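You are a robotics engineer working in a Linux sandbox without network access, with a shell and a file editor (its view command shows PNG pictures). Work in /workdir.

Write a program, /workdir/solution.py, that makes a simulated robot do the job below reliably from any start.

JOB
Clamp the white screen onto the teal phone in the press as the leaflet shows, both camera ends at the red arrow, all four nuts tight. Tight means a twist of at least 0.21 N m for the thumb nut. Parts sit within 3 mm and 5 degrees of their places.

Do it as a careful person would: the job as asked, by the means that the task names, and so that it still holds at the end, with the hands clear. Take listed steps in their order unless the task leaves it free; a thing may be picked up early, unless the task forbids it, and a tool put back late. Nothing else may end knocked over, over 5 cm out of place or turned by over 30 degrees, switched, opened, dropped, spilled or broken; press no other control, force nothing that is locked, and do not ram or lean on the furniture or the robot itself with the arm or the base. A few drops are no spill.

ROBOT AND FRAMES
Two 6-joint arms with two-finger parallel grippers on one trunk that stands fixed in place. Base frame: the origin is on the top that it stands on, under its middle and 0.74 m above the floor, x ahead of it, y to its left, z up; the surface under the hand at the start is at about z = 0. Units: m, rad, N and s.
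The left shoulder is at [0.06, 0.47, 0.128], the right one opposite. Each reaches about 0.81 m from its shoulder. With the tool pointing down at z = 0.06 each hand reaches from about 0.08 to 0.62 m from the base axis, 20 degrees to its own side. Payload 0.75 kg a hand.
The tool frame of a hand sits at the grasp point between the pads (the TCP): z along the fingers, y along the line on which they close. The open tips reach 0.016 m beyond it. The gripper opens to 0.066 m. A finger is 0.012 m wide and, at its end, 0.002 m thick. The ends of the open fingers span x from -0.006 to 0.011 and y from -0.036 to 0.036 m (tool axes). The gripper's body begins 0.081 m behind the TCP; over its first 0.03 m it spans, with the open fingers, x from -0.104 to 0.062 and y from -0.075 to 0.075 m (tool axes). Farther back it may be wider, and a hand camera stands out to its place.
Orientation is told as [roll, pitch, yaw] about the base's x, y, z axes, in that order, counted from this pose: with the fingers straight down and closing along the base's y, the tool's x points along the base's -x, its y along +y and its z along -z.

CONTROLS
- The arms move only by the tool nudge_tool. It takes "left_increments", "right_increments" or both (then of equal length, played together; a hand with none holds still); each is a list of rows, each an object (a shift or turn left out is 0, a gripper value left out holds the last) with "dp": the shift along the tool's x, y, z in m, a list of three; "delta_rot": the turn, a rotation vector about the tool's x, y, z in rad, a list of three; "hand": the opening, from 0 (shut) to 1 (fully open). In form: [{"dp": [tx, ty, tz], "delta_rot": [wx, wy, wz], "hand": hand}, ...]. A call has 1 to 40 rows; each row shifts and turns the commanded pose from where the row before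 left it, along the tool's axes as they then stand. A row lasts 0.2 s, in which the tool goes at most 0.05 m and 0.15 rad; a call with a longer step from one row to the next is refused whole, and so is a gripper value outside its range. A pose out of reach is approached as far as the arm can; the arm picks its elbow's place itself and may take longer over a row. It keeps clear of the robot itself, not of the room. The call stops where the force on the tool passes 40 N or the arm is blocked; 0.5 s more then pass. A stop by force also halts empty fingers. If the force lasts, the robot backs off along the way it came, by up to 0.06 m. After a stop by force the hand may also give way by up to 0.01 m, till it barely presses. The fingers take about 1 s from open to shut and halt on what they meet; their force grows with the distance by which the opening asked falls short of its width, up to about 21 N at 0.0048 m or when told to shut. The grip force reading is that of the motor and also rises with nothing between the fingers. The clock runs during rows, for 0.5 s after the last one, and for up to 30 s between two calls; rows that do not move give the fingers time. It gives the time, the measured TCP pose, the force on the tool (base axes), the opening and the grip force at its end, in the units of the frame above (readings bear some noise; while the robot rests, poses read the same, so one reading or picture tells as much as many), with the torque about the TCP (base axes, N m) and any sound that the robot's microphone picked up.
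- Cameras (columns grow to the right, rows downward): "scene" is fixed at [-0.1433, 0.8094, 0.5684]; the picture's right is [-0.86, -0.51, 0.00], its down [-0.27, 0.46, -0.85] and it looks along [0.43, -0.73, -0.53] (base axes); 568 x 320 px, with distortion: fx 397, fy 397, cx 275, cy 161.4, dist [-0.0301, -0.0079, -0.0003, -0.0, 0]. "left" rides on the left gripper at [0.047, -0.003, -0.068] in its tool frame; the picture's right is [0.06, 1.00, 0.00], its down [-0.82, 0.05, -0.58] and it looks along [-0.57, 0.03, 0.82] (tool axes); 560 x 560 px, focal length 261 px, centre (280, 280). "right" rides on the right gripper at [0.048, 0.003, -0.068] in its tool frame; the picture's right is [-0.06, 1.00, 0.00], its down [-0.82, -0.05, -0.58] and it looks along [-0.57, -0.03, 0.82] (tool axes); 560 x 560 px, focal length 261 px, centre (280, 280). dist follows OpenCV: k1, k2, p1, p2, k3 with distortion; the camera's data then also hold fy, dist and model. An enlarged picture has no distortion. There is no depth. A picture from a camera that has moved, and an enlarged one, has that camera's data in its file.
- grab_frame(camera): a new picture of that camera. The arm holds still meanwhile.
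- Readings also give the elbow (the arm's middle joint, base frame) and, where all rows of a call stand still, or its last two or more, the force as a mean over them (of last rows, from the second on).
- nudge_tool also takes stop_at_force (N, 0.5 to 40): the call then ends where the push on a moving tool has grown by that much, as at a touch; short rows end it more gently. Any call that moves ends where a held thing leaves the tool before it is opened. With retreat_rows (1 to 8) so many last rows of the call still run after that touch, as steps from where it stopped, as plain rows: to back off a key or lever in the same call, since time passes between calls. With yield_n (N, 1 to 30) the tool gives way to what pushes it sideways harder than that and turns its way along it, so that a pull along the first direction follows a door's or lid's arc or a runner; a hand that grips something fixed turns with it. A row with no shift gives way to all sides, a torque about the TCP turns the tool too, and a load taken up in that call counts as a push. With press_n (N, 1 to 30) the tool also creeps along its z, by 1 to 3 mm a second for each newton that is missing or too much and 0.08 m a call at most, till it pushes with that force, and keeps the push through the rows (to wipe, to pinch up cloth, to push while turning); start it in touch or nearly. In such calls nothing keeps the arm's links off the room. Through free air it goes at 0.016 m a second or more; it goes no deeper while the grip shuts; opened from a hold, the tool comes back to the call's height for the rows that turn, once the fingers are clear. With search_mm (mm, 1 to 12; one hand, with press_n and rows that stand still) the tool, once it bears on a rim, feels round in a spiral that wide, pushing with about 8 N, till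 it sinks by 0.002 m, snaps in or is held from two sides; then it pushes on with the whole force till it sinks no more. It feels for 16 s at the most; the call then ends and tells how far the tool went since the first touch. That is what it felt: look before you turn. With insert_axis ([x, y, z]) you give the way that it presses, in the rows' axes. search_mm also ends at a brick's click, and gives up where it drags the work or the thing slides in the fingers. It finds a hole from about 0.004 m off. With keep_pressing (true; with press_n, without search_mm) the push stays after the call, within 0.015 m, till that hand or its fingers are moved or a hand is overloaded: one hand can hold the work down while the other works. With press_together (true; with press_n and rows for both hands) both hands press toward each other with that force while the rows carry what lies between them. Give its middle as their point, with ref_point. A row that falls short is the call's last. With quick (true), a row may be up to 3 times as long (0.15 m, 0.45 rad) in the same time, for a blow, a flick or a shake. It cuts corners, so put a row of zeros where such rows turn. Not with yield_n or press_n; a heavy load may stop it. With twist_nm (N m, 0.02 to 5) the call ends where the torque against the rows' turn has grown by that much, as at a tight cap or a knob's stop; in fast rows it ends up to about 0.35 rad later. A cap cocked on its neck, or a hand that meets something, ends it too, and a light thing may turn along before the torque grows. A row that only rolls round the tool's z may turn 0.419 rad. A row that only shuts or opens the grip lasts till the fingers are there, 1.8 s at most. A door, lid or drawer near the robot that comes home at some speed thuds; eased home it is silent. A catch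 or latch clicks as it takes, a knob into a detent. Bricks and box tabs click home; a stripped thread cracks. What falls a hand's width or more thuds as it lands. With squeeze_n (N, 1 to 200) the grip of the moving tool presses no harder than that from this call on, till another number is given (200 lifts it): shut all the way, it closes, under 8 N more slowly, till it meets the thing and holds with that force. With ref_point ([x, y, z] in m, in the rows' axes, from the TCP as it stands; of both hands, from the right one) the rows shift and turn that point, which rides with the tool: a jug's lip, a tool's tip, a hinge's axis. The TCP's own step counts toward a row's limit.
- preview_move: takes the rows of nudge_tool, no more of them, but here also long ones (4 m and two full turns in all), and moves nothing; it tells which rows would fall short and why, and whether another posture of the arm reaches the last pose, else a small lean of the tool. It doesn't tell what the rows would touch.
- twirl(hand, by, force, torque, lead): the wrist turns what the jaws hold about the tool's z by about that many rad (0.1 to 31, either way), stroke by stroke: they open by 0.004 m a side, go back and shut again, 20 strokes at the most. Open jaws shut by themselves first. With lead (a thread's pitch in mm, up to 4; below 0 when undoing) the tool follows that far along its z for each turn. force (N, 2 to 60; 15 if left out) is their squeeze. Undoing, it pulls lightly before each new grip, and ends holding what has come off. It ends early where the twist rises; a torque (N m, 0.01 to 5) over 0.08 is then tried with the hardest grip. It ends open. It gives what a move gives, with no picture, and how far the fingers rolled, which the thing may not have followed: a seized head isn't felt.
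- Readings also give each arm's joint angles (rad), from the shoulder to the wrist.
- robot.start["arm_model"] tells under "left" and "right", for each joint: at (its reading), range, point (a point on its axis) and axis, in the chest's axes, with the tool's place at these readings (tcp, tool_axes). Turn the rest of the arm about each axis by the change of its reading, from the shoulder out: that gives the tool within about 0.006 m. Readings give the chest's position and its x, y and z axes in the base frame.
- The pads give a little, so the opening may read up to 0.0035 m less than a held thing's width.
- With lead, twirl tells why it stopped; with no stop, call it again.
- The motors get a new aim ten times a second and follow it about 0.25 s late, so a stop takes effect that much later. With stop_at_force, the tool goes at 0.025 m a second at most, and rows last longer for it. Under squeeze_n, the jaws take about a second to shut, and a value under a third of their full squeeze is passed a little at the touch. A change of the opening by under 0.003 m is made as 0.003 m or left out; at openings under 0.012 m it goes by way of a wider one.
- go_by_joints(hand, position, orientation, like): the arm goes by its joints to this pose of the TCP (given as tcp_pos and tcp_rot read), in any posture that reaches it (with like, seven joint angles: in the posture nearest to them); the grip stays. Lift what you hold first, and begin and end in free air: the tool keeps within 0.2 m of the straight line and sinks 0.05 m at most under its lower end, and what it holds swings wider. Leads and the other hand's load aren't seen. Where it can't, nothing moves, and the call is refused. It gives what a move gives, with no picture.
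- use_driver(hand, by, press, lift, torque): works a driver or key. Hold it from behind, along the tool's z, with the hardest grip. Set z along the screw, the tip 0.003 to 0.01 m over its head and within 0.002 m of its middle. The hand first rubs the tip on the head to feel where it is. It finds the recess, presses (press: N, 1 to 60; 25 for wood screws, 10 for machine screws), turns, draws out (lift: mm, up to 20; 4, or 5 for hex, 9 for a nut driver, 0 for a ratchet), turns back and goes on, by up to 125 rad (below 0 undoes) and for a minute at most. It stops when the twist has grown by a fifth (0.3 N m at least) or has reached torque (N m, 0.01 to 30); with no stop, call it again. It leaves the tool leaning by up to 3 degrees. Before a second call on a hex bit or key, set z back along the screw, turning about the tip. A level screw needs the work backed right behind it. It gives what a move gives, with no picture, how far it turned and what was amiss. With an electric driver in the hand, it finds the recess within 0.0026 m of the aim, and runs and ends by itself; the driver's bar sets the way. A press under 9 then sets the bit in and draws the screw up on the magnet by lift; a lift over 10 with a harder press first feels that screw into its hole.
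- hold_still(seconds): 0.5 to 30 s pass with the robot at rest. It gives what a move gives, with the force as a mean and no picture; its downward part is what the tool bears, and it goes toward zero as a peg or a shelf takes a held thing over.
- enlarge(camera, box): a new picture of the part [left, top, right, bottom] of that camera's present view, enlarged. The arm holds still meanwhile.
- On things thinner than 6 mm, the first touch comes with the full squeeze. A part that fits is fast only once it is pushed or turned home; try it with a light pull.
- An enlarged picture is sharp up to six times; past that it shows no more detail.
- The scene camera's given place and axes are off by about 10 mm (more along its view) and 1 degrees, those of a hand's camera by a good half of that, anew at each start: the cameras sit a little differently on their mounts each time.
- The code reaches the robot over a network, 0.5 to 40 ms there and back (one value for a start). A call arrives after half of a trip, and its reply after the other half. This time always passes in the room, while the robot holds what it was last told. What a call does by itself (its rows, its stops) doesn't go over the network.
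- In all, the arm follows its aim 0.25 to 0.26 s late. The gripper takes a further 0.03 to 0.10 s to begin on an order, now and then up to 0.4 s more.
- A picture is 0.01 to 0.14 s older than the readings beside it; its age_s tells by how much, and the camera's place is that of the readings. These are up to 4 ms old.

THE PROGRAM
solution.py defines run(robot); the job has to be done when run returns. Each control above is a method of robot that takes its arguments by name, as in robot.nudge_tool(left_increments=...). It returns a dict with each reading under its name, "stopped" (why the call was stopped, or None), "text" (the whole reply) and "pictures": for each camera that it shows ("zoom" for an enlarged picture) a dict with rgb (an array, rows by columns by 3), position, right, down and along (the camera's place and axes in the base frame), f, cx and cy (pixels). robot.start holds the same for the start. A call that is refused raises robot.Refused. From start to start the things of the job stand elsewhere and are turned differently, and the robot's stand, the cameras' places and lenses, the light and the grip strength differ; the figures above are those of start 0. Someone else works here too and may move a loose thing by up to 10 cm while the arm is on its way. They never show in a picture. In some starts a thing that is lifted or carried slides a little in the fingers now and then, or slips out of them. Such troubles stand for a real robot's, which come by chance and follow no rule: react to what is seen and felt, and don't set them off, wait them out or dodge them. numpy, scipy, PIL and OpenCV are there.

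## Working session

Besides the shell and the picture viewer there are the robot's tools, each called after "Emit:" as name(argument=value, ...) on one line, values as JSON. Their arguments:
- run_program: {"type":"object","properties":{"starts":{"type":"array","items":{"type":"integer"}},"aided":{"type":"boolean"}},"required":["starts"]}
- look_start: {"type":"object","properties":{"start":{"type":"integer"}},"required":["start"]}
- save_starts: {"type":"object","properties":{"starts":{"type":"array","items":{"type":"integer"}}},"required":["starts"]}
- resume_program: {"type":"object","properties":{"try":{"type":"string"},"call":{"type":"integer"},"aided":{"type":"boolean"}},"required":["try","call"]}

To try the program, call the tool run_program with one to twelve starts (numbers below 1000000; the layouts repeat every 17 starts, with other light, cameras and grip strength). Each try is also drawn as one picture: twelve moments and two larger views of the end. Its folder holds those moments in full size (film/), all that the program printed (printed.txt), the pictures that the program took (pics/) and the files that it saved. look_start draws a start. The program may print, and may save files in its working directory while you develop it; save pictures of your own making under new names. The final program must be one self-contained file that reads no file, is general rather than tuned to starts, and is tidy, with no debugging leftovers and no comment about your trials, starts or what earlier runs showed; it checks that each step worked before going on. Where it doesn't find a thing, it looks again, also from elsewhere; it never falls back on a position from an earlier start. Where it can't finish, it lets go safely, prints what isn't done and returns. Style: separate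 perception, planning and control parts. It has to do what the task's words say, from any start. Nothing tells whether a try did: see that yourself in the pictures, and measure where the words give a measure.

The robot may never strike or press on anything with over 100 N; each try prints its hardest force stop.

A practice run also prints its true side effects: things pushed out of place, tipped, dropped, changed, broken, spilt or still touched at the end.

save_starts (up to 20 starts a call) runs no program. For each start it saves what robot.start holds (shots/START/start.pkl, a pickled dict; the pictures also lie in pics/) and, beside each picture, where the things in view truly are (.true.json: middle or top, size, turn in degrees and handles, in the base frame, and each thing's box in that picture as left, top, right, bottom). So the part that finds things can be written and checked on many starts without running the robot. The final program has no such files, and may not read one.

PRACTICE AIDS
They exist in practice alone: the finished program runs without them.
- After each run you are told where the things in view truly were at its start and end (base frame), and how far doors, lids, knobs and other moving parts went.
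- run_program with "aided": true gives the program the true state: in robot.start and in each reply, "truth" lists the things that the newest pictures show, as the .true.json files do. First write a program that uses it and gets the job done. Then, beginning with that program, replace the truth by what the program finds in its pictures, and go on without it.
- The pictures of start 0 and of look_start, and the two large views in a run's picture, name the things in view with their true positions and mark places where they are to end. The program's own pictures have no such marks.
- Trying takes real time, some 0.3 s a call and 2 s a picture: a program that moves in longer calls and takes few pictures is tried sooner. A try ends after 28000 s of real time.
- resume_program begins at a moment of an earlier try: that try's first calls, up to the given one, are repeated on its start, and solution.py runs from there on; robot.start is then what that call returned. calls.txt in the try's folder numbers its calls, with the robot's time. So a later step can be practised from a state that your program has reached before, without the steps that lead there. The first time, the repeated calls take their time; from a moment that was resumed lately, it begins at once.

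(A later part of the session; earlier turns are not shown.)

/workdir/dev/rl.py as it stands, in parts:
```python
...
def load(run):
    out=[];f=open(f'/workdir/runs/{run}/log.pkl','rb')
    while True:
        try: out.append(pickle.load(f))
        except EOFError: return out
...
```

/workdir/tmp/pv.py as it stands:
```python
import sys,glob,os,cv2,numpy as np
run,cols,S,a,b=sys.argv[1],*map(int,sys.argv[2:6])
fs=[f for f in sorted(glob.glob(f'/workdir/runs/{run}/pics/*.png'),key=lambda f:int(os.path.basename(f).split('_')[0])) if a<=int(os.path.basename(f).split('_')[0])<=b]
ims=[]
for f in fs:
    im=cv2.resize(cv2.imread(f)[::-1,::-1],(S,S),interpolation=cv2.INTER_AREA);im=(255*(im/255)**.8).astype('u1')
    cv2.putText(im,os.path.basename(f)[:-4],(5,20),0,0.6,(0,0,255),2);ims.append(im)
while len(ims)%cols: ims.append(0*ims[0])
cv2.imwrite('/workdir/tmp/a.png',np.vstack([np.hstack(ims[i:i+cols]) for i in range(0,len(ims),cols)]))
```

View /workdir/tmp/b.png

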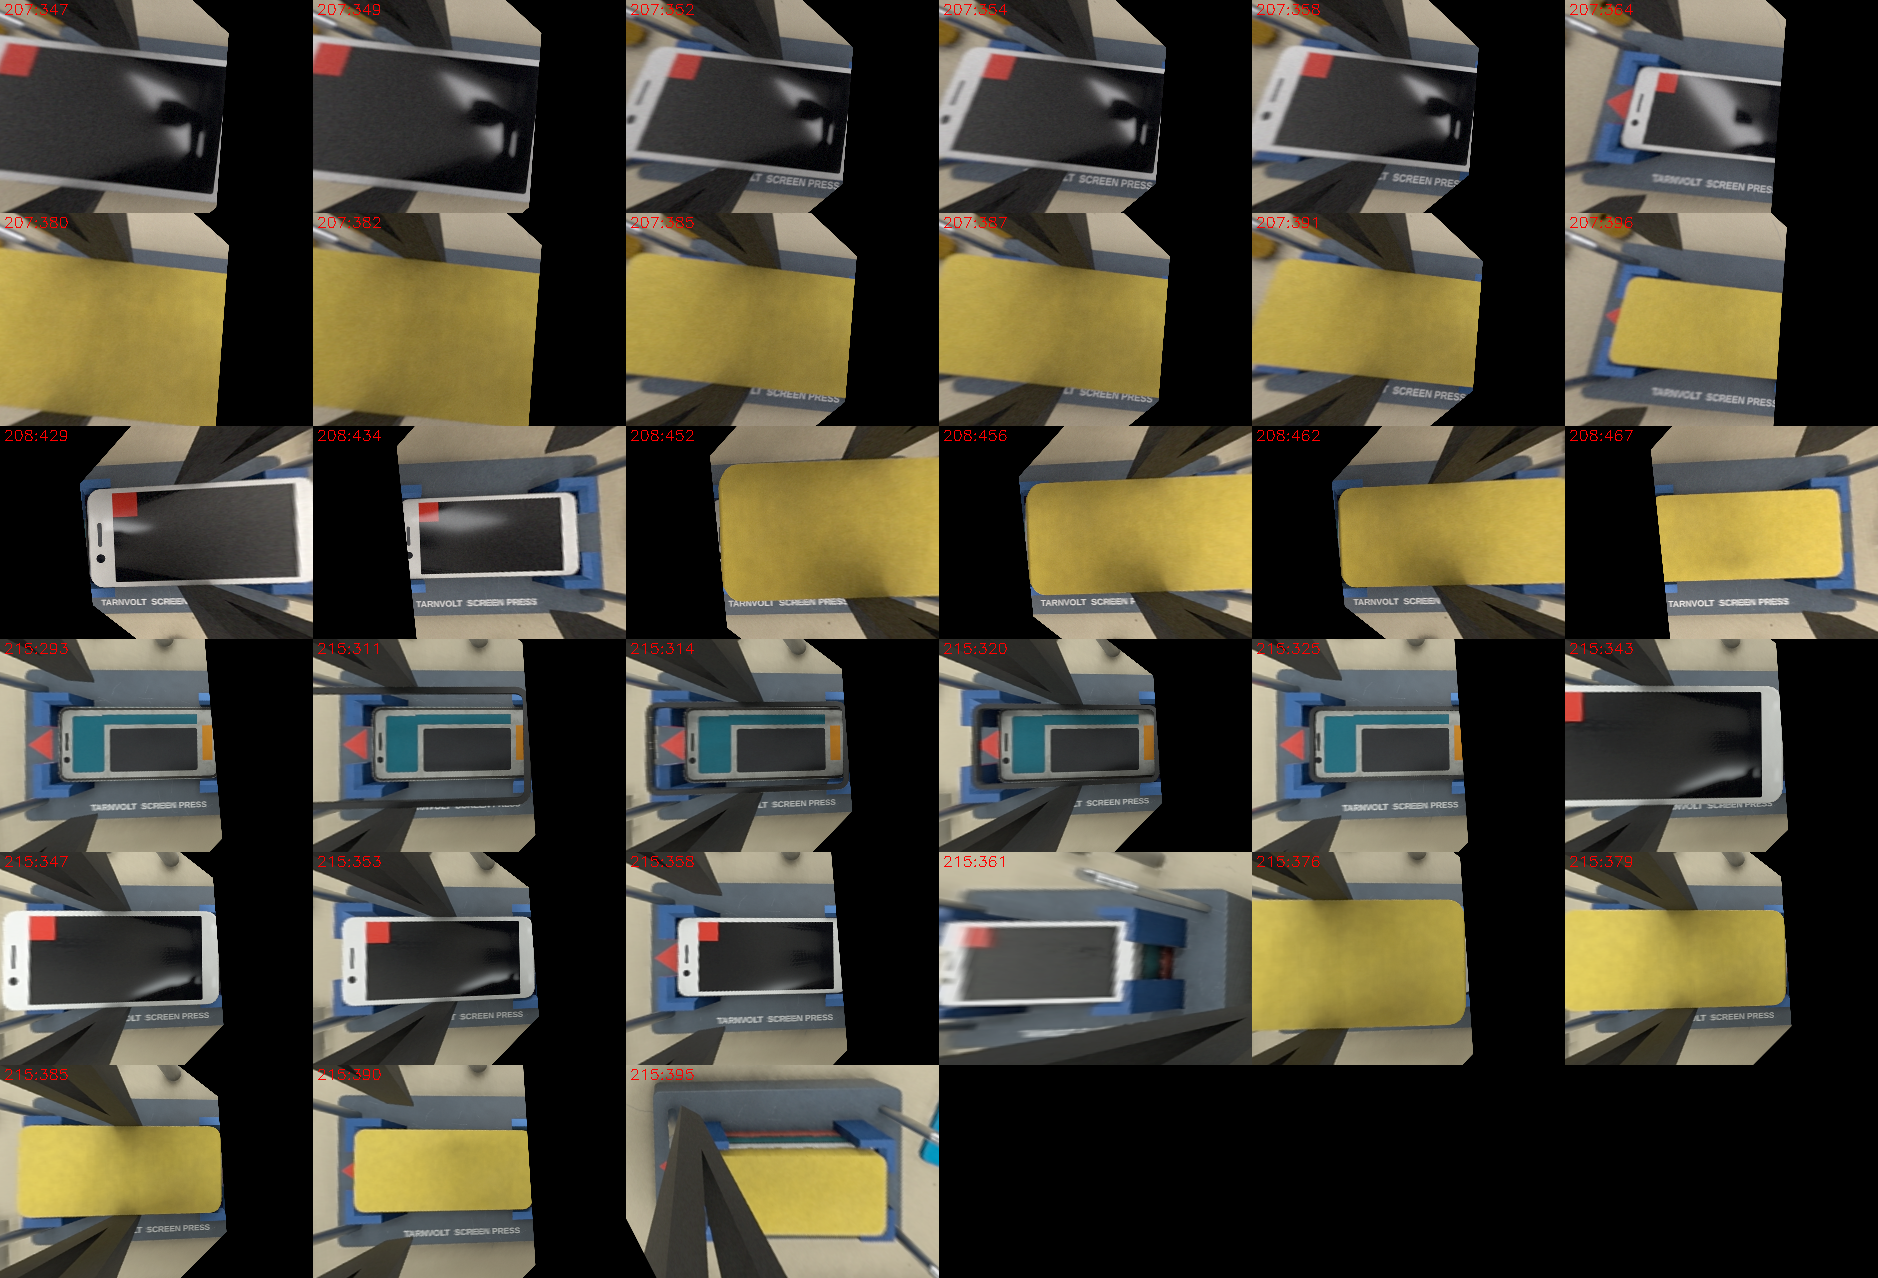

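View /workdir/tmp/a.png

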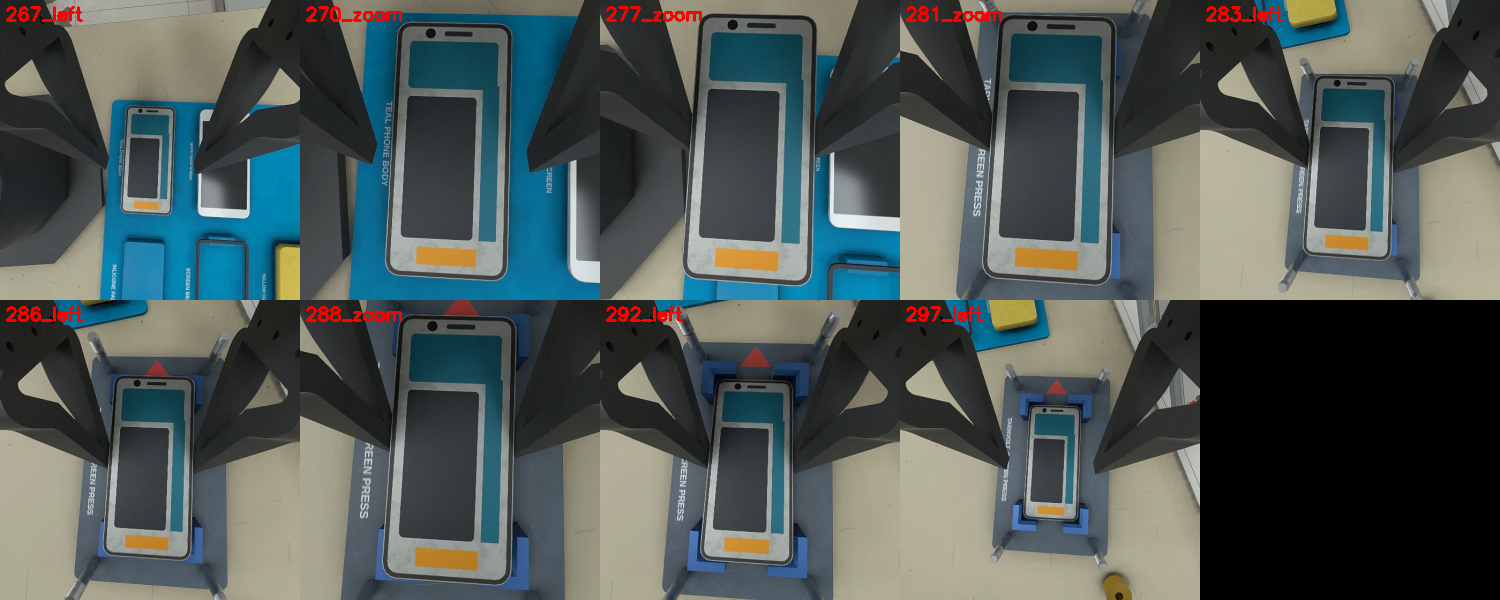

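```bash
cd /workdir; sed -n 2059,2247p solution.py; sed -n 2415,2445p solution.py; sed -n 2535,2570p solution.py; sed -n 2728,2865p solution.py
```

```text
class Arm:
    """Moves one arm to true poses in spite of the friction in its soft joints.

    A joint comes to rest short of its aim by its friction band, so each is aimed that much
    beyond its goal, and higher by what it gives under the `load`. The robot takes only steps from
    its last aim, which it does not report; `aim` is the estimate of that, with the variance
    `doubt` for each joint.
    """

    BANDS = np.array([0.003, 0.007, 0.008, 0.003, 0.004, 0.005])
    BANDS_PER_TORQUE = np.array([0.0015, 0, 0, 0])
    GIVE_PER_TORQUE = np.array([0.0042, 0.006, 0.015, 0.015])

    def __init__(self, robot, side, calibration):
        self.robot, self.side, self.calibration = robot, side, calibration
        self.linkage = calibration.linkages[side]
        self.reply = self.q = self.gap = self.aim = self.doubt = None
        self.load = 0.0
        self.read(robot.start)
        self.take_aim_as_reached()

    def read(self, reply):
        self.reply = reply
        self.q = self.linkage.inverse(tool_reading(reply, self.side))
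        self.gap = 1000 * reply[self.side + "_finger_gap"]

    def take_aim_as_reached(self):
        self.aim, self.doubt = self.linkage.forward(self.q), np.full(6, 0.01 ** 2)

    def tool(self):
        return self.calibration.tool(self.side, self.q)

    def lead(self):
        return self.linkage.inverse(self.aim) - self.q

    def joints(self, tool):
        q = self.calibration.joints(self.side, tool)
        if q is None:
            raise Trouble(f"a pose is out of the {self.side} arm's reach")
        return q

    def send(self, rows, **options):
        for first in range(0, len(rows), 40):
            try:
                self.read(self.robot.nudge_tool(
                    **{self.side + "_increments": rows[first:first + 40]}, **options))
                short = "out of reach" in self.reply["text"] and "the arm fell short"
                reason = self.reply["stopped"] or short
            except self.robot.Refused as refusal:
                reason = f"a move was refused: {refusal}"
            if reason:
                self.take_aim_as_reached()
                raise Stopped(reason)

    def rows_to(self, q):
        """The rows that take the aim straight to these joint angles."""
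        aim = self.linkage.forward(q)
        shift, turn = aim[:3, 3] - self.aim[:3, 3], to_twist(inv(self.aim) @ aim)[3:]
        count = int(np.ceil(max(norm(shift) / 48, norm(turn) / 0.145, 1)))
        axes = [self.aim[:3, :3] @ cv2.Rodrigues(turn * k / count)[0] for k in range(count)]
        self.aim = aim
        return [{"dp": (shift @ axis / count / 1000).tolist(), "delta_rot": (turn / count).tolist()}
                for axis in axes]

    def friction(self, q):
        """The middle and the half width of the range of leads in which each joint stays put."""
        loaded = self.linkage.gravity_torques(q, (0, 0, 0, self.load))
        total = loaded + self.linkage.gravity_torques(q)
        return (np.r_[0, -self.GIVE_PER_TORQUE * loaded, 0],
                self.BANDS + np.r_[0, self.BANDS_PER_TORQUE * abs(total), 0])

    def lead_for(self, path):
        """The lead that brings the joints to the last of these angles, and which of them move."""
        middle, bands = self.friction(path[-1])
        ways = path[-1] - np.array([*path[::-1], self.q])
        heading = np.array([way[np.argmax(abs(way) > 2 * band) or -1]
                            for way, band in zip(ways.T, bands)])
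        moving = abs(heading) > 0.001
        return np.where(moving, middle + bands * np.sign(heading),
                        self.lead().clip(middle - bands, middle + bands)), moving

    def follow(self, path, gap=None, touching=False, **options):
        """Passes through these joint angles and comes to rest at the last.

        In free air the slack is taken up first, so that all joints set off together.
        """
        start, (lead, moving) = self.q, self.lead_for(path)
        leads = [self.lead_for(path[:k + 1])[0] for k in range(len(path))]
        aims = list(np.add(path, leads))
        if not touching and abs(leads[0] - self.lead()).max() > 0.012:
            aims.insert(0, start + leads[0])
        rows = [row for q in aims for row in self.rows_to(q)] + [{}]
        if gap is not None:
            rows[0]["hand"] = gap / WIDE_OPEN
        self.send(rows, **options)
        if not touching:
            middle, bands = self.friction(self.q)
            slid = moving & (abs(self.q - start) > 0.004)
            travel = norm((path[-1] - start) * (1, 2, 2, 1, 1, 1))
            self.doubt += (0.0015 * travel + 0.001) ** 2
            gain = np.where(slid, self.doubt / (self.doubt + (0.0012 + 0.2 * bands) ** 2), 0)
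            likely = np.clip(self.lead() - gain * (self.lead() - lead),
                             middle - 1.8 * bands, middle + 1.8 * bands)
            self.aim = self.linkage.forward(self.q + likely)
            self.doubt *= 1 - gain

    def glide(self, tool, step=12.0, **options):
        """Goes straight to a pose, by about `step` for each row."""
        start = self.tool()
        shift, turn = (tool - start)[:3, 3], to_twist(inv(start) @ tool)[3:]
        count = int(np.ceil(max(norm(shift) / step, norm(turn) / 0.1, 1)))
        tools = [shifted(start @ from_twist(np.r_[0, 0, 0, share * turn]), share * shift)
                 for share in np.linspace(0, 1, count + 1)[1:]]
        self.follow([self.joints(between) for between in tools], **options)

    def approach(self, tool, tolerance):
        """Comes down to a pose from above, anew while it ends farther off to a side than that."""
        for attempt in range(4):
            if attempt or norm((self.tool() - tool)[:3, 3] / (4, 4, 14)) > 1:
                self.glide(raised(tool, 8))
            self.glide(tool, 4.0)
            if norm((self.tool() - tool)[:2, 3]) < tolerance * (1 + attempt / 5):
                return

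    def haul(self, tools):
        """Takes the hand through these poses against a load, aiming farther ahead while it lags."""
        ahead = np.zeros(3)
        for tool in (*tools, *[tools[-1]] * 12):
            self.follow([self.joints(shifted(tool, ahead))], touching=True)
            lag = (tool - self.tool())[:3, 3]
            if tool is tools[-1] and norm(lag[:2]) < 2:
                return
            ahead += lag * min(0.5, 4 / norm(lag))

    def roll(self, angle, pitch=0.0, **options):
        """Turns the last joint alone, and follows a thread of this pitch along its axis."""
        angle = np.clip(self.q[5] + angle, -2.95, 2.95) - self.q[5]
        count, sink = int(abs(angle) / 0.4) + 1, pitch * angle / TURN
        self.aim = self.aim @ level_pose(0, 0, sink, angle)
        row = {"dp": [0, 0, sink / count / 1000], "delta_rot": [0, 0, angle / count]}
        self.send([row] * count + [{}], **options)

    def twist(self):
        """The torque with which the last joint turns the hand on, in N m."""
        return -tool_reading(self.reply, self.side)[:3, 2] @ self.reply[self.side + "_ft_torque"]

    def lift(self, height, step=12.0, **options):
        """Goes straight up by that much, or as far as the arm reaches."""
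        for share in (1, 0.8, 0.6, 0.4):
            tool = raised(self.tool(), share * height)
            q = self.calibration.joints(self.side, tool)
            if q is not None and q[2] > Linkage.ELBOW_BEND + 0.2:
                return self.glide(tool, step, **options)
        raise Trouble(f"the {self.side} arm cannot lift its hand")

    def feel_in(self, width, force):
        """Feels in a spiral for the opening under what the hand holds; True if it sank in."""
        down = (self.tool()[:3, :3].T @ (0, 0, -1)).tolist()
        try:
            self.send([{}] * 3, press_n=force, search_mm=width, insert_axis=down)
        except Stopped as stop:
            return "sank" in str(stop)
        self.take_aim_as_reached()
        return False

    def relax(self):
        """Takes the strain out of the joints, so that the hand stops leaning on what it holds."""
        self.send(self.rows_to(self.q) + [{}])

    def set_gap(self, gap, **options):
        self.send([{"hand": float(np.clip(gap / WIDE_OPEN, 0, 1))}, {}], **options)

    def shut(self):
        """Shuts the fingers and waits until they stand still."""
        before = np.inf
        while self.gap < before - 0.5:
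            before = self.gap
            self.set_gap(0)

    def picture(self, box=None):
        """A view from the hand's camera at rest, enlarged to a box of pixels if one is given."""
        self.send([{}])
        if box is None:
            picture = self.robot.grab_frame(camera=self.side)["pictures"][self.side]
        else:
            picture = self.robot.enlarge(camera=self.side, box=box)["pictures"]["zoom"]
        return View(picture, self.side, self.q, self.gap)


                if self.world.missing(kind):
                    self.find_fallen(view, kind)
            if not self.world.missing(kind):
                return
        raise Trouble(f"a {kind.name} is nowhere to be seen")

    def check_press(self):
        """Finds the press again after work that may have shifted it."""
        self.calibration.loosen_press(2, 0.012)
        for k, view in enumerate(self.views_of_press()):
            if self.world.sight_press(view) is not None:
                return
            self.calibration.loosen_press(5 * 1.6 ** k, 0.04 * 1.2 ** k)
        raise Trouble("the press is no longer to be seen")

    def drag_press(self, side, grasp, places):
        """Takes the bare press by a stud and draws it through these poses."""
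        arm = self.use(side)
        self.travel(arm.joints(raised(places[0] @ grasp, 45)), STUD_OPEN)
        arm.glide(self.press_from_here() @ grasp, 6.0)
        arm.set_gap(0, squeeze_n=200)
        with suppress(Stopped):
            arm.haul([place @ grasp for place in places[1:]])
        arm.relax()
        arm.set_gap(STUD_OPEN)
        self.calibration.loosen_press(4, 0.07, min(
            places, key=lambda place: norm((place @ grasp - arm.tool())[:2, 3])))
        arm.lift(45)
        self.check_press()

    def draw_in_press(self):
            target = goal @ inv(part.hold)
        arm.glide(raised(target, 12))
        arm.glide(raised(target, -1), 4.0, touching=True)
        place = arm.tool() @ part.hold
        part.place = kind.set_at(np.r_[kind.foot(place)[:2], kind.bottom(goal)],
                                 at_rest(kind, place[:3, :3]))
        self.release()
        arm.lift(rise)

    def dislodge(self, part, side, tool, way):
        """Presses the shut fingertips on a part and slides it along a way."""
        arm, before = self.use(side), part.place
        self.travel(arm.joints(raised(tool, 45)), WIDE_OPEN)
        if not self.close_look(part):
            return
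        tool = shifted(tool, part.kind.foot(part.place) - part.kind.foot(before))
        arm.set_gap(0)
        arm.approach(raised(tool, 5), 1.5)
        with suppress(Stopped):
            for share in np.linspace(0, 1, int(norm(way) / 6) + 2):
                arm.follow([arm.joints(shifted(raised(tool, -4), share * way))], touching=True)
                lag = (tool - arm.tool())[:3, 3] + share * way
                if norm(lag[:2]) > 14:
                    break
        part.place = shifted(part.place, (arm.tool() - tool)[:3, 3] * (1, 1, 0))
        arm.lift(45)
        self.check_press()

    # ---- Fitting ----------------------------------------------------------------------

    def press_from_here(self):
        """The press's pose as the hand's camera has it, or as last measured if it is hidden."""
        view = self.look()
        press = self.world.sight_press(view)
        if press is None and not self.world.hides_press(view):
            raise Trouble("the press is not where it was")
            arm.roll(high - arm.q[5])
            arm.glide(raised(arm.tool(), 5), 3.0, touching=True)
            self.check_hold()
            offset = (arm.tool() @ nut.hold - press @ seat)[:3, 3]
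            if offset[2] < GRIPS[NUT].entry + 2.3 and norm(offset[:2]) < 10:
                nut.place = levelled(arm.tool() @ nut.hold)
                return self.release()
            nut.seat = None
            arm.lift(12)
        raise Trouble("the nut does not take the thread")

    def straddle(self, nut, stroke):
        """Sets the open fingers round a nut on its stud, with room for a stroke if there is any.

        A snug nut is taken with the middle of the pads, any other on the hand's axis. Returns
        the angle by which the hand can then turn.
        """
        arm, world = self.arm, self.world
        arm.set_gap(NUT_OPEN)
        turning = self.planner.turning(arm.side, world.place_of(nut))
        if turning is None:
            raise Trouble("the hand has no room to turn the nut")
        _, low, high = turning
        start = max(low, min(arm.q[5], high - stroke))
        astray = (nut.place - arm.tool())[:3, 3] * (1, 1, 0)
        if norm(astray) > 4:
            arm.glide(shifted(arm.tool(), astray), 4.0)
        arm.roll(start - arm.q[5])
        setback, sag = pose((-PAD_CENTRE, 0, 1) if nut in self.snug else (0, 0, 0)), 0.0
        for _ in range(4):
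            if not any(world.sight_nut(self.look(points), nut)
                       for points in (transform(nut.place, NUT.outline), None)):
                raise Trouble("the nut is not to be seen on its stud")
            leaning = self.planner.leaning(arm.side, nut.place)
            target = min((leaning @ grasp @ setback for grasp in grasps(NUT, 0, 0)),
                         key=lambda tool: abs(arm.joints(tool)[5] - start - 0.1))
            miss = (arm.tool() - target)[:3, 3]
            if norm(miss[:2]) < 1.5 and -1.8 < miss[2] < 2.0:
                break
            arm.glide(raised(target, sag), 4.0)
            arm.relax()
            below = (target - arm.tool())[2, 3]
            sag = min(sag + 0.7 * below, 4) if miss[2] < 0 < below else 0
        arm.roll(arm.joints(target)[5] - arm.q[5])
        return high - arm.q[5]

    def tighten(self, room):
        """Turns the gripped nut on in steps until it is tight or the pads slip on it.

        Returns the highest twist that lasted over two steps.
        """
        arm = self.arm
        end, step, narrowest, twists, most = arm.q[5] + room, 0.04, arm.gap, [0.0], 0.0
        while arm.q[5] < end and most < TIGHT_AIM and SLIPPING < arm.gap < narrowest + 0.75:
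            arm.roll(step, PITCH)
            if not self.grips(NUT):
                raise Trouble("the nut has slipped from the fingers")
            twists.append(arm.twist())
            most, narrowest = max(most, np.mean(twists[-2:])), min(narrowest, arm.gap)
            step = 0.035 if twists[-1] > SNUG else min(1.5 * step, 0.13)
            if most > SNUG:
                end = min(end, arm.q[5] + (1.0 if most < TIGHT else 0.25))
        return most

    def fasten(self, nut):
        """Spins a started nut down with a light grip, and tightens it with the hardest."""
        arm = self.arm

        def free_turn():
            return 0 if nut in self.snug else max(nut.seat[2, 3] - NUT_SEAT - 0.6, 0) / PITCH * TURN
        for _ in range(20):
            room = self.straddle(nut, 2.0 if nut in self.snug else free_turn() + 3.5)
            spinning = free_turn() > 1
            arm.set_gap(0, squeeze_n=11 if spinning else 200)
            if not self.grips(NUT):
                raise Trouble("the fingers did not close on the nut")
            if spinning:
                with suppress(Stopped):
                    if nut.seat[2, 3] > STUD_TOP - 0.5:  # It takes the thread under a light push.
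                        arm.glide(raised(arm.tool(), -3), 3.0, touching=True)
                    arm.roll(min(room, free_turn()), PITCH, twist_nm=0.1)
                continue
            twist = self.tighten(room)
            arm.relax()
            if twist > SNUG:
                self.snug.add(nut)
            if twist >= TIGHT:
                self.tight.add(nut)
                arm.set_gap(NUT_OPEN)
                arm.lift(25)
                return self.check_press()
        raise Trouble("the nut does not get tight")

    def go_to_nut(self, nut):
        """Brings an open hand down round a nut on its stud."""
        for _ in range(2):
            place = self.world.place_of(nut)
            side = self.planner.turner(place)
            if side is None:
                raise Trouble("no arm has room to turn the nut")
            arm = self.use(side)
            tool, low, high = self.planner.turning(side, place)
            tool = tool @ level_pose(0, 0, 0, max(low, min(0, high - 3.5)))
            self.travel(arm.joints(raised(tool, 25)), NUT_OPEN + 6)
            if self.world.sight_nut(self.look(transform(place, NUT.outline)), nut):
                arm.glide(shifted(tool, (nut.place - place)[:3, 3]), 6.0)
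                return arm.relax()
            self.check_press()
        self.world.parts.remove(nut)
        raise Trouble("a nut is missing from its stud")

    # ---- The order of work ------------------------------------------------------------

    def let_go(self):
        """Sets down what the working hand carries, if it can, and lifts the open hand clear."""
        arm, world, part = self.arm, self.world, self.world.carried()
        if part:
            with suppress(Trouble):
                arm.shut()
        for _ in range(3):
            if world.carried() and part.seat is None and arm.gap > 3:
                with suppress(Trouble):
                    place = arm.tool() @ part.hold
                    arm.lift(max(rise_over(part.kind, np.eye(4)) + 15 - place[2, 3], 5), 6.0)
                    goal = self.planner.resting_place(arm.side, part, arm.tool())
                    if goal is not None:
                        return self.put_down(goal)
        if world.carried():
            part.place, part.hold, arm.load = arm.tool() @ part.hold, None, 0.0
            if part.seat is None and arm.gap < 3:
                world.parts.remove(part)
        with suppress(Trouble):
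            arm.relax()
            arm.set_gap(arm.gap + 8)
            arm.lift(max(130 - arm.tool()[2, 3], 10))

    def recover(self, trouble):
        print(f"Trying again: {trouble}.")
```

```bash
cd /workdir; cat > tmp/tr.py <<'E'
import sys,glob,os,json,numpy as np
run=sys.argv[1]
T={int(l.split()[0]):float(l.split()[1]) for l in open(f'runs/{run}/calls.txt')}
out=[]
for f in sorted(glob.glob(f'runs/{run}/pics/*.json'),key=lambda f:int(os.path.basename(f).split('_')[0])):
    n=int(os.path.basename(f).split('_')[0]);c=json.load(open(f));o=1000*np.array(c['position'])
    out.append(f"{n}{os.path.basename(f).split('_')[1][0]}({o[0]:.0f},{o[1]:.0f},{o[2]:.0f})")
print(' '.join(out))
E
python tmp/tr.py 060_start214
```

```text
0l(286,340,345) 0s(-127,-877,1010) 0r(243,-9,283) 5l(367,384,320) 8l(274,209,314) 12l(116,180,323) 15l(104,339,300) 19l(197,443,299) 24r(372,-383,322) 27r(270,-211,312) 31r(116,-180,326) 34r(104,-338,300) 38r(194,-447,297) 42r(315,-5,230) 45r(282,-55,222) 49r(357,-7,196) 54l(336,110,241) 58l(333,52,232) 62l(365,10,215) 66l(281,177,228) 70l(389,103,222) 73l(430,64,216) 77l(301,96,196) 81l(146,103,176) 85z(151,100,123) 92z(150,99,171) 95z(421,170,160) 97l(421,170,160) 101l(423,167,121) 103z(423,167,120) 115l(420,170,167) 119l(288,155,169) 122z(286,156,119) 130z(289,153,167) 133z(374,185,165) 135l(374,185,165) 139l(373,187,121) 141z(373,187,121) 148l(372,188,168) 153r(332,-275,164) 156z(333,-274,114) 163z(332,-274,159) 167z(289,-22,155) 169r(289,-22,156) 172r(290,-22,111) 174z(290,-22,111) 186r(290,-21,156) 189r(253,-378,163) 193z(250,-375,117) 199z(251,-377,163) 203z(337,-38,155) 205r(337,-38,155) 208r(338,-41,112) 210z(338,-41,111) 217r(338,-39,158) 222l(198,379,154) 224z(198,379,154) 227z(201,379,110) 234z(204,380,152) 237z(374,115,145) 239l(374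,115,146) 242l(380,118,124) 244z(380,118,124) 252l(375,117,104) 256l(374,118,106) 263l(374,121,164) 267l(238,483,174) 270z(237,482,132) 277z(236,481,171) 281z(376,72,157) 283l(376,72,158) 286l(375,70,140) 288z(374,70,140) 292l(376,71,126) 297l(375,71,176) 301l(295,406,154) 304l(288,365,151) 307z(289,367,108) 313z(289,370,149) 316z(375,117,146) 318l(375,117,146) 322l(377,119,123) 324z(377,119,123) 328l(377,118,114) 333l(378,118,157) 336l(308,516,150) 339z(307,513,106) 347z(308,513,149) 350z(376,118,141) 352l(376,117,141) 355l(378,114,128) 357z(378,114,128) 361l(375,117,115) 366l(377,118,156) 370l(377,355,153) 373z(379,359,110) 380z(378,358,149) 383z(374,117,146) 385l(374,117,146) 388l(375,116,124) 390z(375,116,124) 395l(375,117,118) 400l(375,118,157) 404r(221,-194,160) 407z(221,-202,106) 415z(220,-198,156) 418z(262,-34,156) 420r(262,-34,156) 423r(264,-36,152) 425z(264,-36,152) 435r(261,-38,154) 439r(152,-291,162) 442z(157,-289,110) 448z(155,-288,162) 451z(351,-66,153) 453r(351,-66,153) 456r(351,-66,151) 458z(351,-66,151) 471r(350,-66,155) 475l(215,-20,141) 478z(216,-19,96) 487z(219,-16,152) 490z(303,217,151) 492l(303,218,151) 495l(303,216,145) 497z(303,216,145) 505z(304,218,147) 507l(305,218,148) 510l(300,221,132) 512z(300,221,132) 524z(215,-12,138) 533l(181,-33,154) 536z(182,-34,102) 542z(181,-33,154) 545z(304,214,154) 547l(304,214,154) 550l(304,214,148) 552z(304,215,147) 560l(305,214,151) 565r(368,-390,162) 568z(369,-395,114) 575z(368,-390,162) 578z(170,-28,155) 588l(201,50,162) 591z(200,46,115) 599z(202,47,170) 602z(447,182,161) 604l(447,182,161) 607l(446,181,155) 609z(446,181,155) 617l(446,182,186) 622r(330,6,142) 625r(362,-239,156) 628r(357,-236,105) 635r(362,-236,160) 638r(328,4,149) 655r(304,-10,229) 658r(86,-287,160) 661z(90,-282,106) 667z(89,-282,155) 671z(308,32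,159) 673r(308,32,159) 675z(308,32,158) 684z(279,60,145) 691z(321,39,146) 698z(321,39,145) 705z(321,39,146) 709z(317,46,139) 713z(316,45,140) 717z(316,45,144) 725z(321,39,144) 732z(321,40,143) 739z(322,39,142) 790r(305,-8,234) 793r(350,-116,156) 796z(351,-114,107) 804z(348,-116,156) 807z(399,-7,164) 809r(399,-7,164) 811z(399,-6,164) 818z(374,27,144) 824z(413,-2,146) 831z(412,-1,146) 839z(412,-1,146) 846z(412,-0,144) 853z(412,-1,143) 860z(412,-0,142) 917r(305,-8,235) 920r(43,-103,161) 923z(46,-109,112) 930z(42,-108,158) 934z(181,-35,154) 943l(189,43,155) 946z(192,45,109) 953z(191,45,162) 956z(454,108,161) 958l(454,108,160) 960z(454,108,160) 967z(484,134,140) 973z(457,96,144) 981z(457,95,142) 988z(457,96,141) 992z(458,96,140) 996z(459,95,145) 1000z(457,97,140) 1009z(457,97,141) 1016z(456,97,139) 1024z(456,97,139) 1069l(334,108,248) 1073r(285,-181,152) 1076z(282,-177,106) 1084z(286,-180,154) 1087z(181,-33,153) 1096l(192,43,158) 1099z(186,38,112) 1106z(188,42,163) 1109z(363,139,165) 1111l(363,139,165) 1113z(363,139,165) 1120z(396,162,141) 1126z(366,126,144) 1134z(366,126,144) 1141z(366,126,143) 1148z(366,126,143) 1155z(366,126,142) 1162z(366,126,141) 1207l(334,108,244) 1211z(381,-61,149) 1217z(381,-63,132) 1221z(371,-61,134) 1231r(307,-9,236) 1235z(247,11,161) 1241z(250,16,143) 1245z(252,23,140) 1250z(252,22,143) 1260l(337,109,248) 1263z(306,161,168) 1269z(302,160,141) 1273z(308,154,140) 1285l(334,107,245) 1288z(393,126,167) 1294z(393,128,140) 1298z(393,126,141) 1302z(394,126,142) 1306z(394,128,141) 1316l(334,106,248)
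```

```bash
cd /workdir; python tmp/pv.py 060_start214 5 320 487 560; cp tmp/a.png tmp/b.png; sed -n 497,526p runs/060_start214/calls.txt | tr '\n' ';'; echo; sed -n 2570,2678p solution.py; python tmp/tr.py 060_start216 | cut -c1-900; sed -n 66,125p runs/060_start216/calls.txt | tr '\n' ';'
```

```text
497 648.9 s nudge_tool;498 649.0 s enlarge;499 652.0 s nudge_tool;500 652.8 s nudge_tool;501 652.8 s enlarge;502 653.6 s nudge_tool;503 653.6 s grab_frame;504 655.0 s nudge_tool;505 655.7 s nudge_tool;506 655.7 s grab_frame;507 656.7 s nudge_tool;508 656.7 s enlarge;509 658.0 s nudge_tool;510 659.7 s nudge_tool;511 662.0 s nudge_tool;512 662.9 s nudge_tool;513 664.1 s nudge_tool;514 666.0 s nudge_tool;515 666.7 s nudge_tool;516 666.7 s grab_frame;517 671.7 s nudge_tool;518 674.1 s nudge_tool;519 674.8 s nudge_tool;520 674.8 s grab_frame;521 677.2 s nudge_tool;522 677.9 s nudge_tool;523 677.9 s enlarge;524 679.4 s nudge_tool;525 680.3 s nudge_tool;526 681.7 s nudge_tool;
            raise Trouble("the press is not where it was")
        return self.calibration.press() if press is None else press

    def stud_from_here(self, seat):
        """The press's pose as the hand's camera has the stud under a seat, or else all of it."""
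        whole = self.world.sight_press(self.look())
        place = (self.calibration.press() if whole is None else whole) @ seat
        press = self.world.sight_stud(self.look(transform(place, NUT.outline)), seat)
        if press is None and whole is None:
            raise Trouble("the press is not where it was")
        return whole if press is None else press

    def check_fit(self, seat):
        """Makes sure that the carried part can go into its seat as it is held."""
        part = self.world.carried()
        tool = footed(part.kind, self.calibration.press() @ seat, inv(part.hold))
        if self.planner.clearance(tool, self.arm.gap) < -1.0:
            raise Trouble(f"as the {part.kind.name} is held, the fingers do not fit into the press")
        if part.kind is NUT and (norm(part.hold[:2, 3]) > 2.8 or tilt_of(part.hold) < np.pi - 0.06):
            raise Trouble("the nut sits askew in the fingers")

    def line_up(self, seat):
        """Brings the carried part close over its seat; returns the tool's pose with it seated."""
        arm, part = self.arm, self.world.carried()
        kind, grip = part.kind, GRIPS[part.kind]
        press, entry = self.calibration.press(), max(grip.entry, -grip.tips)
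        aside = pose((-15 if kind is NUT else 0, 0, 0))
        self.check_fit(seat)
        over = raised(press @ seat @ inv(part.hold), rise_over(kind, seat))
        self.travel(arm.joints(over @ aside))
        self.check_hold()
        if kind is NUT:
            press = self.stud_from_here(seat)
        elif kind is not PLATE:
            press = self.press_from_here()
            arm.glide(raised(press @ seat @ inv(part.hold), entry + 11))
            with suppress(Trouble):
                press = self.press_from_here()
            self.check_hold()
        self.check_fit(seat)
        target = press @ seat @ inv(part.hold)
        arm.approach(raised(target, entry + 4), 1.0)
        return target

    def lay_in(self, seat):
        """Lowers a flat part between the blocks until the fingertips meet what lies under it.

        If an end catches on a block, the part is eased up, drawn off it and lowered anew.
        """
        arm, part, target = self.arm, self.world.carried(), self.line_up(seat)
        goal = target @ part.hold
        low = raised(target, max(seat[2, 3] - tips_of(target), 0) + 0.5)
        arm.glide(low, 4.0, touching=True)
        for _ in range(2):
            if not self.world.sight_held(self.look()) or tilt_of(low @ part.hold) < 0.1:
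                return
            place = low @ part.hold
            goal = shifted(goal, 2 * unit(place[:3, 2] * (1, 1, 0)))
            low = shifted(low, (goal - place)[:3, 3] * (1, 1, 0))
            arm.glide(raised(low, 8), 4.0, touching=True)
            arm.glide(low, 4.0, touching=True)

    def slide_in(self, seat):
        """Lowers a block into its pocket, or a sleeve or the plate onto the studs."""
        arm, kind = self.arm, self.world.carried().kind
        entry = GRIPS[kind].entry

        def height():
            return (arm.tool() - target)[2, 3]
        for _ in range(3):
            target = self.line_up(seat)
            arm.glide(raised(target, entry - 9), 3.0, touching=True)
            if height() < entry - 2.5 or arm.feel_in(3, 6):
                if height() > 1.5:
                    arm.glide(raised(target, -1), 4.0, touching=True)
                if height() > 1.8 and kind is PLATE:
                    arm.feel_in(3, 6)
                return
            arm.lift(entry + 14 - height())
        raise Trouble(f"the {kind.name} does not go into its seat")

    def fit(self, seat):
        """Puts the carried part into its seat, and sees to it that it lies there."""
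        part = self.world.carried()
        (self.lay_in if part.kind in FLATS else self.slide_in)(seat)
        self.release()
        part.seat, self.unchecked = seat, part
        self.calibration.loosen_press(0.5, 0.004)
        self.arm.lift(rise_over(part.kind, seat))

    def inspections(self, part):
        """Yields a fitted part's pose in its seat's frame, as one view after another has it."""
        world, kind = self.world, part.kind
        here = [] if kind is PLATE else [self.look()]
        for view in itertools.islice(itertools.chain(here, self.views_of_press()), 4):
            press = self.calibration.press() if kind is PLATE else world.sight_press(view)
            if press is None:
                self.calibration.loosen_press(3, 0.03)
                continue
            seat = press @ part.seat
            sighting = world.sight(view, kind, [seat], spread(1, 1, 0.015, kind.spin(1)), [part])
            if sighting is None or sighting.support < 0.8:
                heights = np.linspace(0, GRIPS[kind].entry, 3)
                sighting = best_of([sighting, world.sight(
                    view, kind, [raised(seat, height) for height in heights],
                    spread(2.5, 2.5, min(0.15, 5 / kind.radius), kind.spin(3)), [part])])
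            if sighting and (sighting.place - seat)[2, 3] > -3:
                yield inv(seat) @ sighting.place

0l(280,138,311) 0s(-418,652,707) 0r(317,-204,284) 5l(369,386,320) 8l(272,211,319) 12l(117,180,326) 15l(103,340,299) 19l(198,445,301) 24r(368,-385,320) 27r(271,-211,316) 31r(116,-180,324) 34r(103,-339,300) 38r(196,-445,300) 42r(327,-16,226) 45r(295,-65,226) 49r(372,-52,184) 54l(356,96,247) 58l(341,42,234) 62l(375,-7,230) 66l(294,175,237) 70l(412,92,236) 73l(446,46,230) 77l(311,91,207) 81l(342,25,136) 99l(339,84,257) 103l(322,21,134) 123l(324,78,258) 126l(239,93,170) 130z(240,91,119) 136z(239,91,169) 140z(372,148,165) 142l(372,148,165) 145l(373,149,123) 147z(373,149,123) 157l(373,147,169) 162r(299,-324,165) 165z(297,-325,116) 172z(296,-323,166) 175z(326,-69,159) 177r(327,-69,159) 181r(325,-68,119) 183z(325,-68,118) 190r(325,-68,165) 194r(248,-184,162) 197z(247,-182,113) 203z(248,-183,162) 207z(375,-76,157) 209r(375,-76,157) 212r(374,-76,114) 214z(374,-76,113) 223r(372,-77,157) 228r(40,-119
66 121.0 s grab_frame;67 123.7 s nudge_tool;68 125.0 s nudge_tool;69 125.9 s nudge_tool;70 126.9 s nudge_tool;71 127.8 s nudge_tool;72 128.7 s nudge_tool;73 129.6 s nudge_tool;74 130.5 s nudge_tool;75 131.4 s nudge_tool;76 132.4 s nudge_tool;77 133.4 s nudge_tool;78 134.7 s nudge_tool;79 136.4 s nudge_tool;80 138.6 s nudge_tool;81 139.3 s nudge_tool;82 139.3 s grab_frame;83 142.9 s nudge_tool;84 143.6 s nudge_tool;85 143.7 s grab_frame;86 146.0 s nudge_tool;87 147.3 s nudge_tool;88 148.2 s nudge_tool;89 149.1 s nudge_tool;90 150.0 s nudge_tool;91 150.9 s nudge_tool;92 151.9 s nudge_tool;93 152.8 s nudge_tool;94 153.7 s nudge_tool;95 154.6 s nudge_tool;96 155.5 s nudge_tool;97 156.4 s nudge_tool;98 157.4 s nudge_tool;99 158.7 s nudge_tool;100 160.4 s nudge_tool;101 162.7 s nudge_tool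;102 163.4 s nudge_tool;103 163.5 s grab_frame;104 166.9 s nudge_tool;105 167.6 s nudge_tool;106 167.6 s grab_frame;107 171.9 s nudge_tool;108 172.7 s nudge_tool;109 172.7 s enlarge;110 174.5 s nudge_tool;111 176.0 s nudge_tool;112 177.1 s nudge_tool;113 179.2 s nudge_tool;114 179.9 s nudge_tool;115 179.9 s enlarge;116 182.2 s nudge_tool;117 182.9 s nudge_tool;118 182.9 s enlarge;119 183.8 s nudge_tool;120 183.8 s grab_frame;121 185.8 s nudge_tool;122 186.5 s nudge_tool;123 186.5 s grab_frame;124 187.5 s nudge_tool;125 187.5 s enlarge;
```

View /workdir/tmp/b.png

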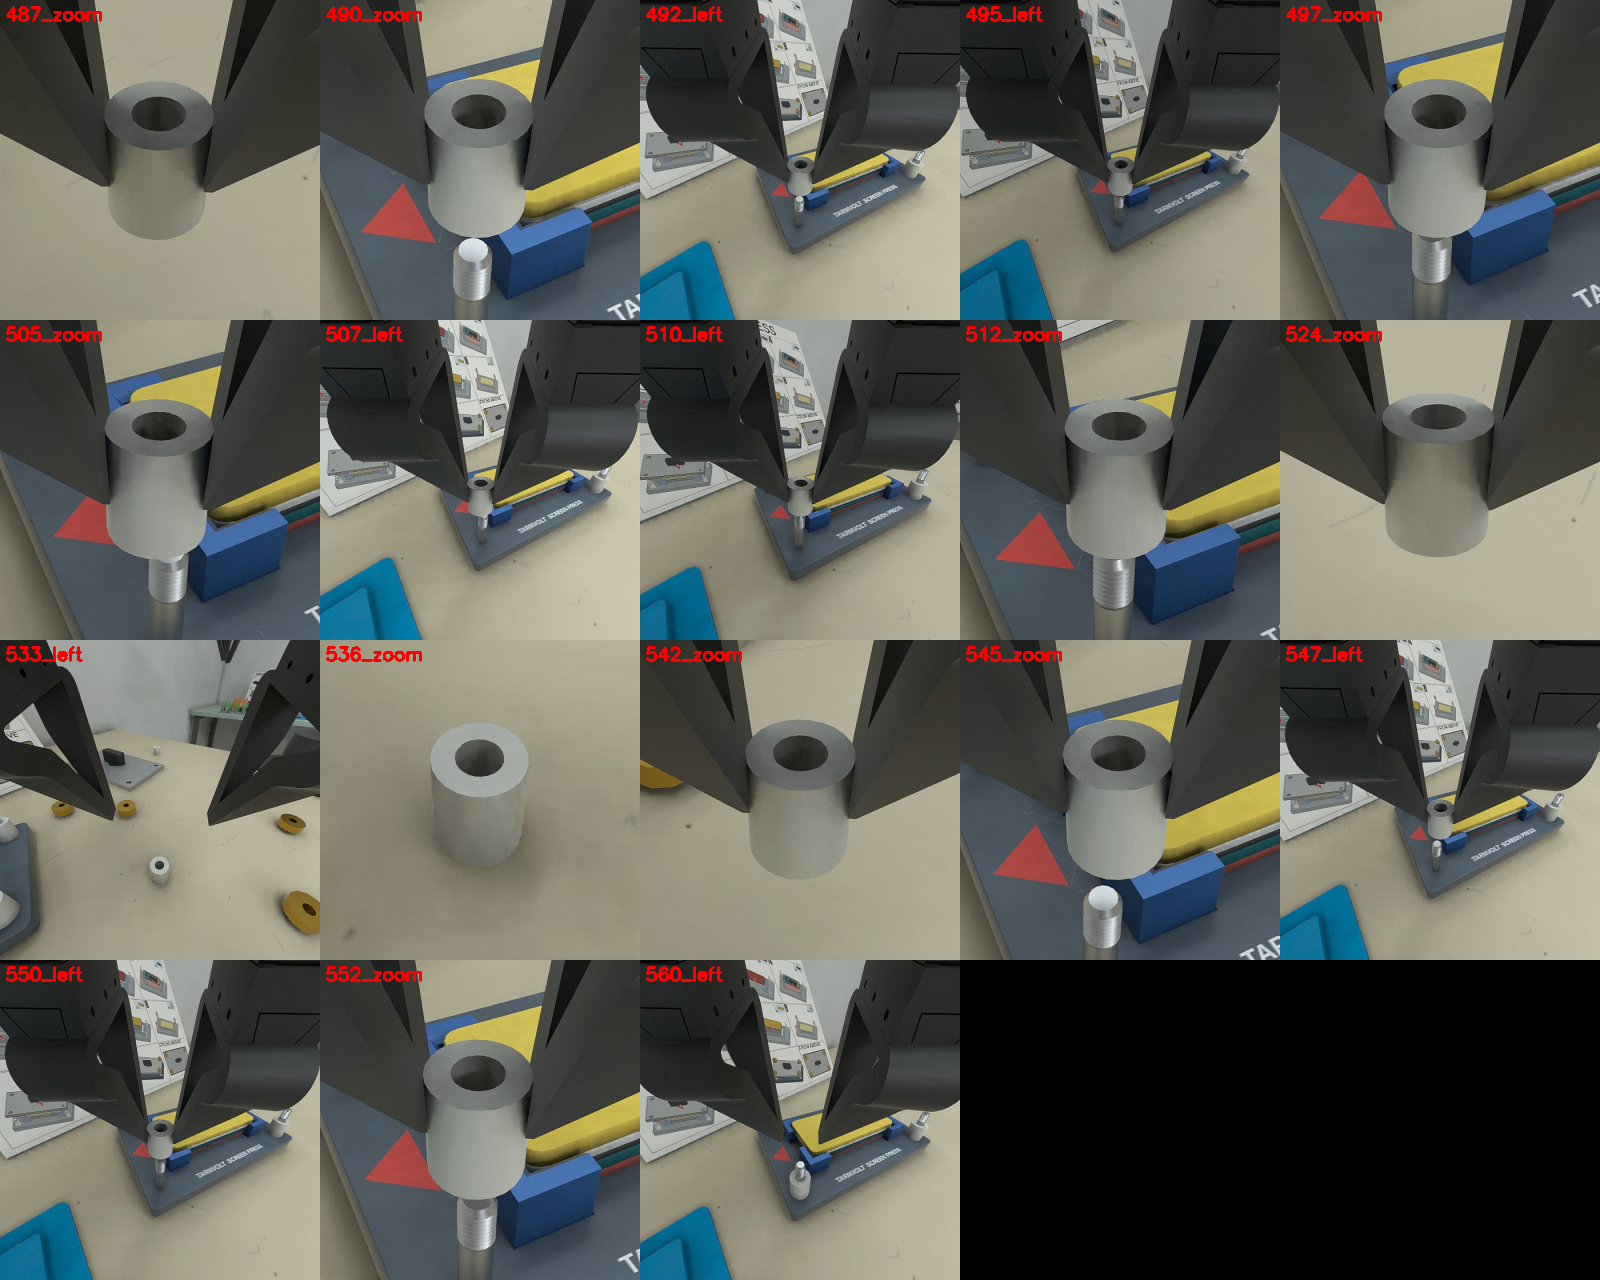

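```bash
cd /workdir; md5sum solution.py runs/059_start206/solution.py runs/060_start271/solution.py; grep -n -i "trial\|debug\|todo\|earlier run\|truth\|pickle\|open(\|imwrite" solution.py; grep -n "print(" solution.py; ls -d runs/*start9; for d in runs/*_start9; do echo $d $(wc -l < $d/calls.txt) $(wc -l < $d/solution.py) $(grep -c truth $d/solution.py); done
```

```text
fd588cf3c14f6be0b8808f17c8bcb81a  solution.py
fd588cf3c14f6be0b8808f17c8bcb81a  runs/059_start206/solution.py
fd588cf3c14f6be0b8808f17c8bcb81a  runs/060_start271/solution.py
2865:        print(f"Trying again: {trouble}.")
2971:                print(f"Not done: {len(self.world.free_seats(kind))} x {kind.name} not fitted.")
2973:            print(f"Not done: the last {self.unchecked.kind.name} is not checked in its seat.")
2975:            print(f"Not done: {4 - len(self.tight)} of the 4 nuts not found tight.")
2983:        print(f"Giving up: {trouble}.")
2986:        print("Done: the press is loaded and all four nuts are tight.")
runs/005_start9
runs/006_start9
runs/007_start9
runs/008_start9
runs/009_start9
runs/010_start9
runs/011_start9
runs/012_start9
runs/013_start9
runs/015_start9
runs/016_start9
runs/017_start9
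runs/023_start9
runs/005_start9 222 89 2
runs/006_start9 283 91 2
runs/007_start9 6 87 2
runs/008_start9 310 97 2
runs/009_start9 256 92 2
runs/010_start9 253 83 2
runs/011_start9 601 95 2
runs/012_start9 521 95 2
runs/013_start9 289 93 2
runs/015_start9 128 1815 2
runs/016_start9 160 1858 3
runs/017_start9 154 1858 2
runs/023_start9 1415 2398 9
```

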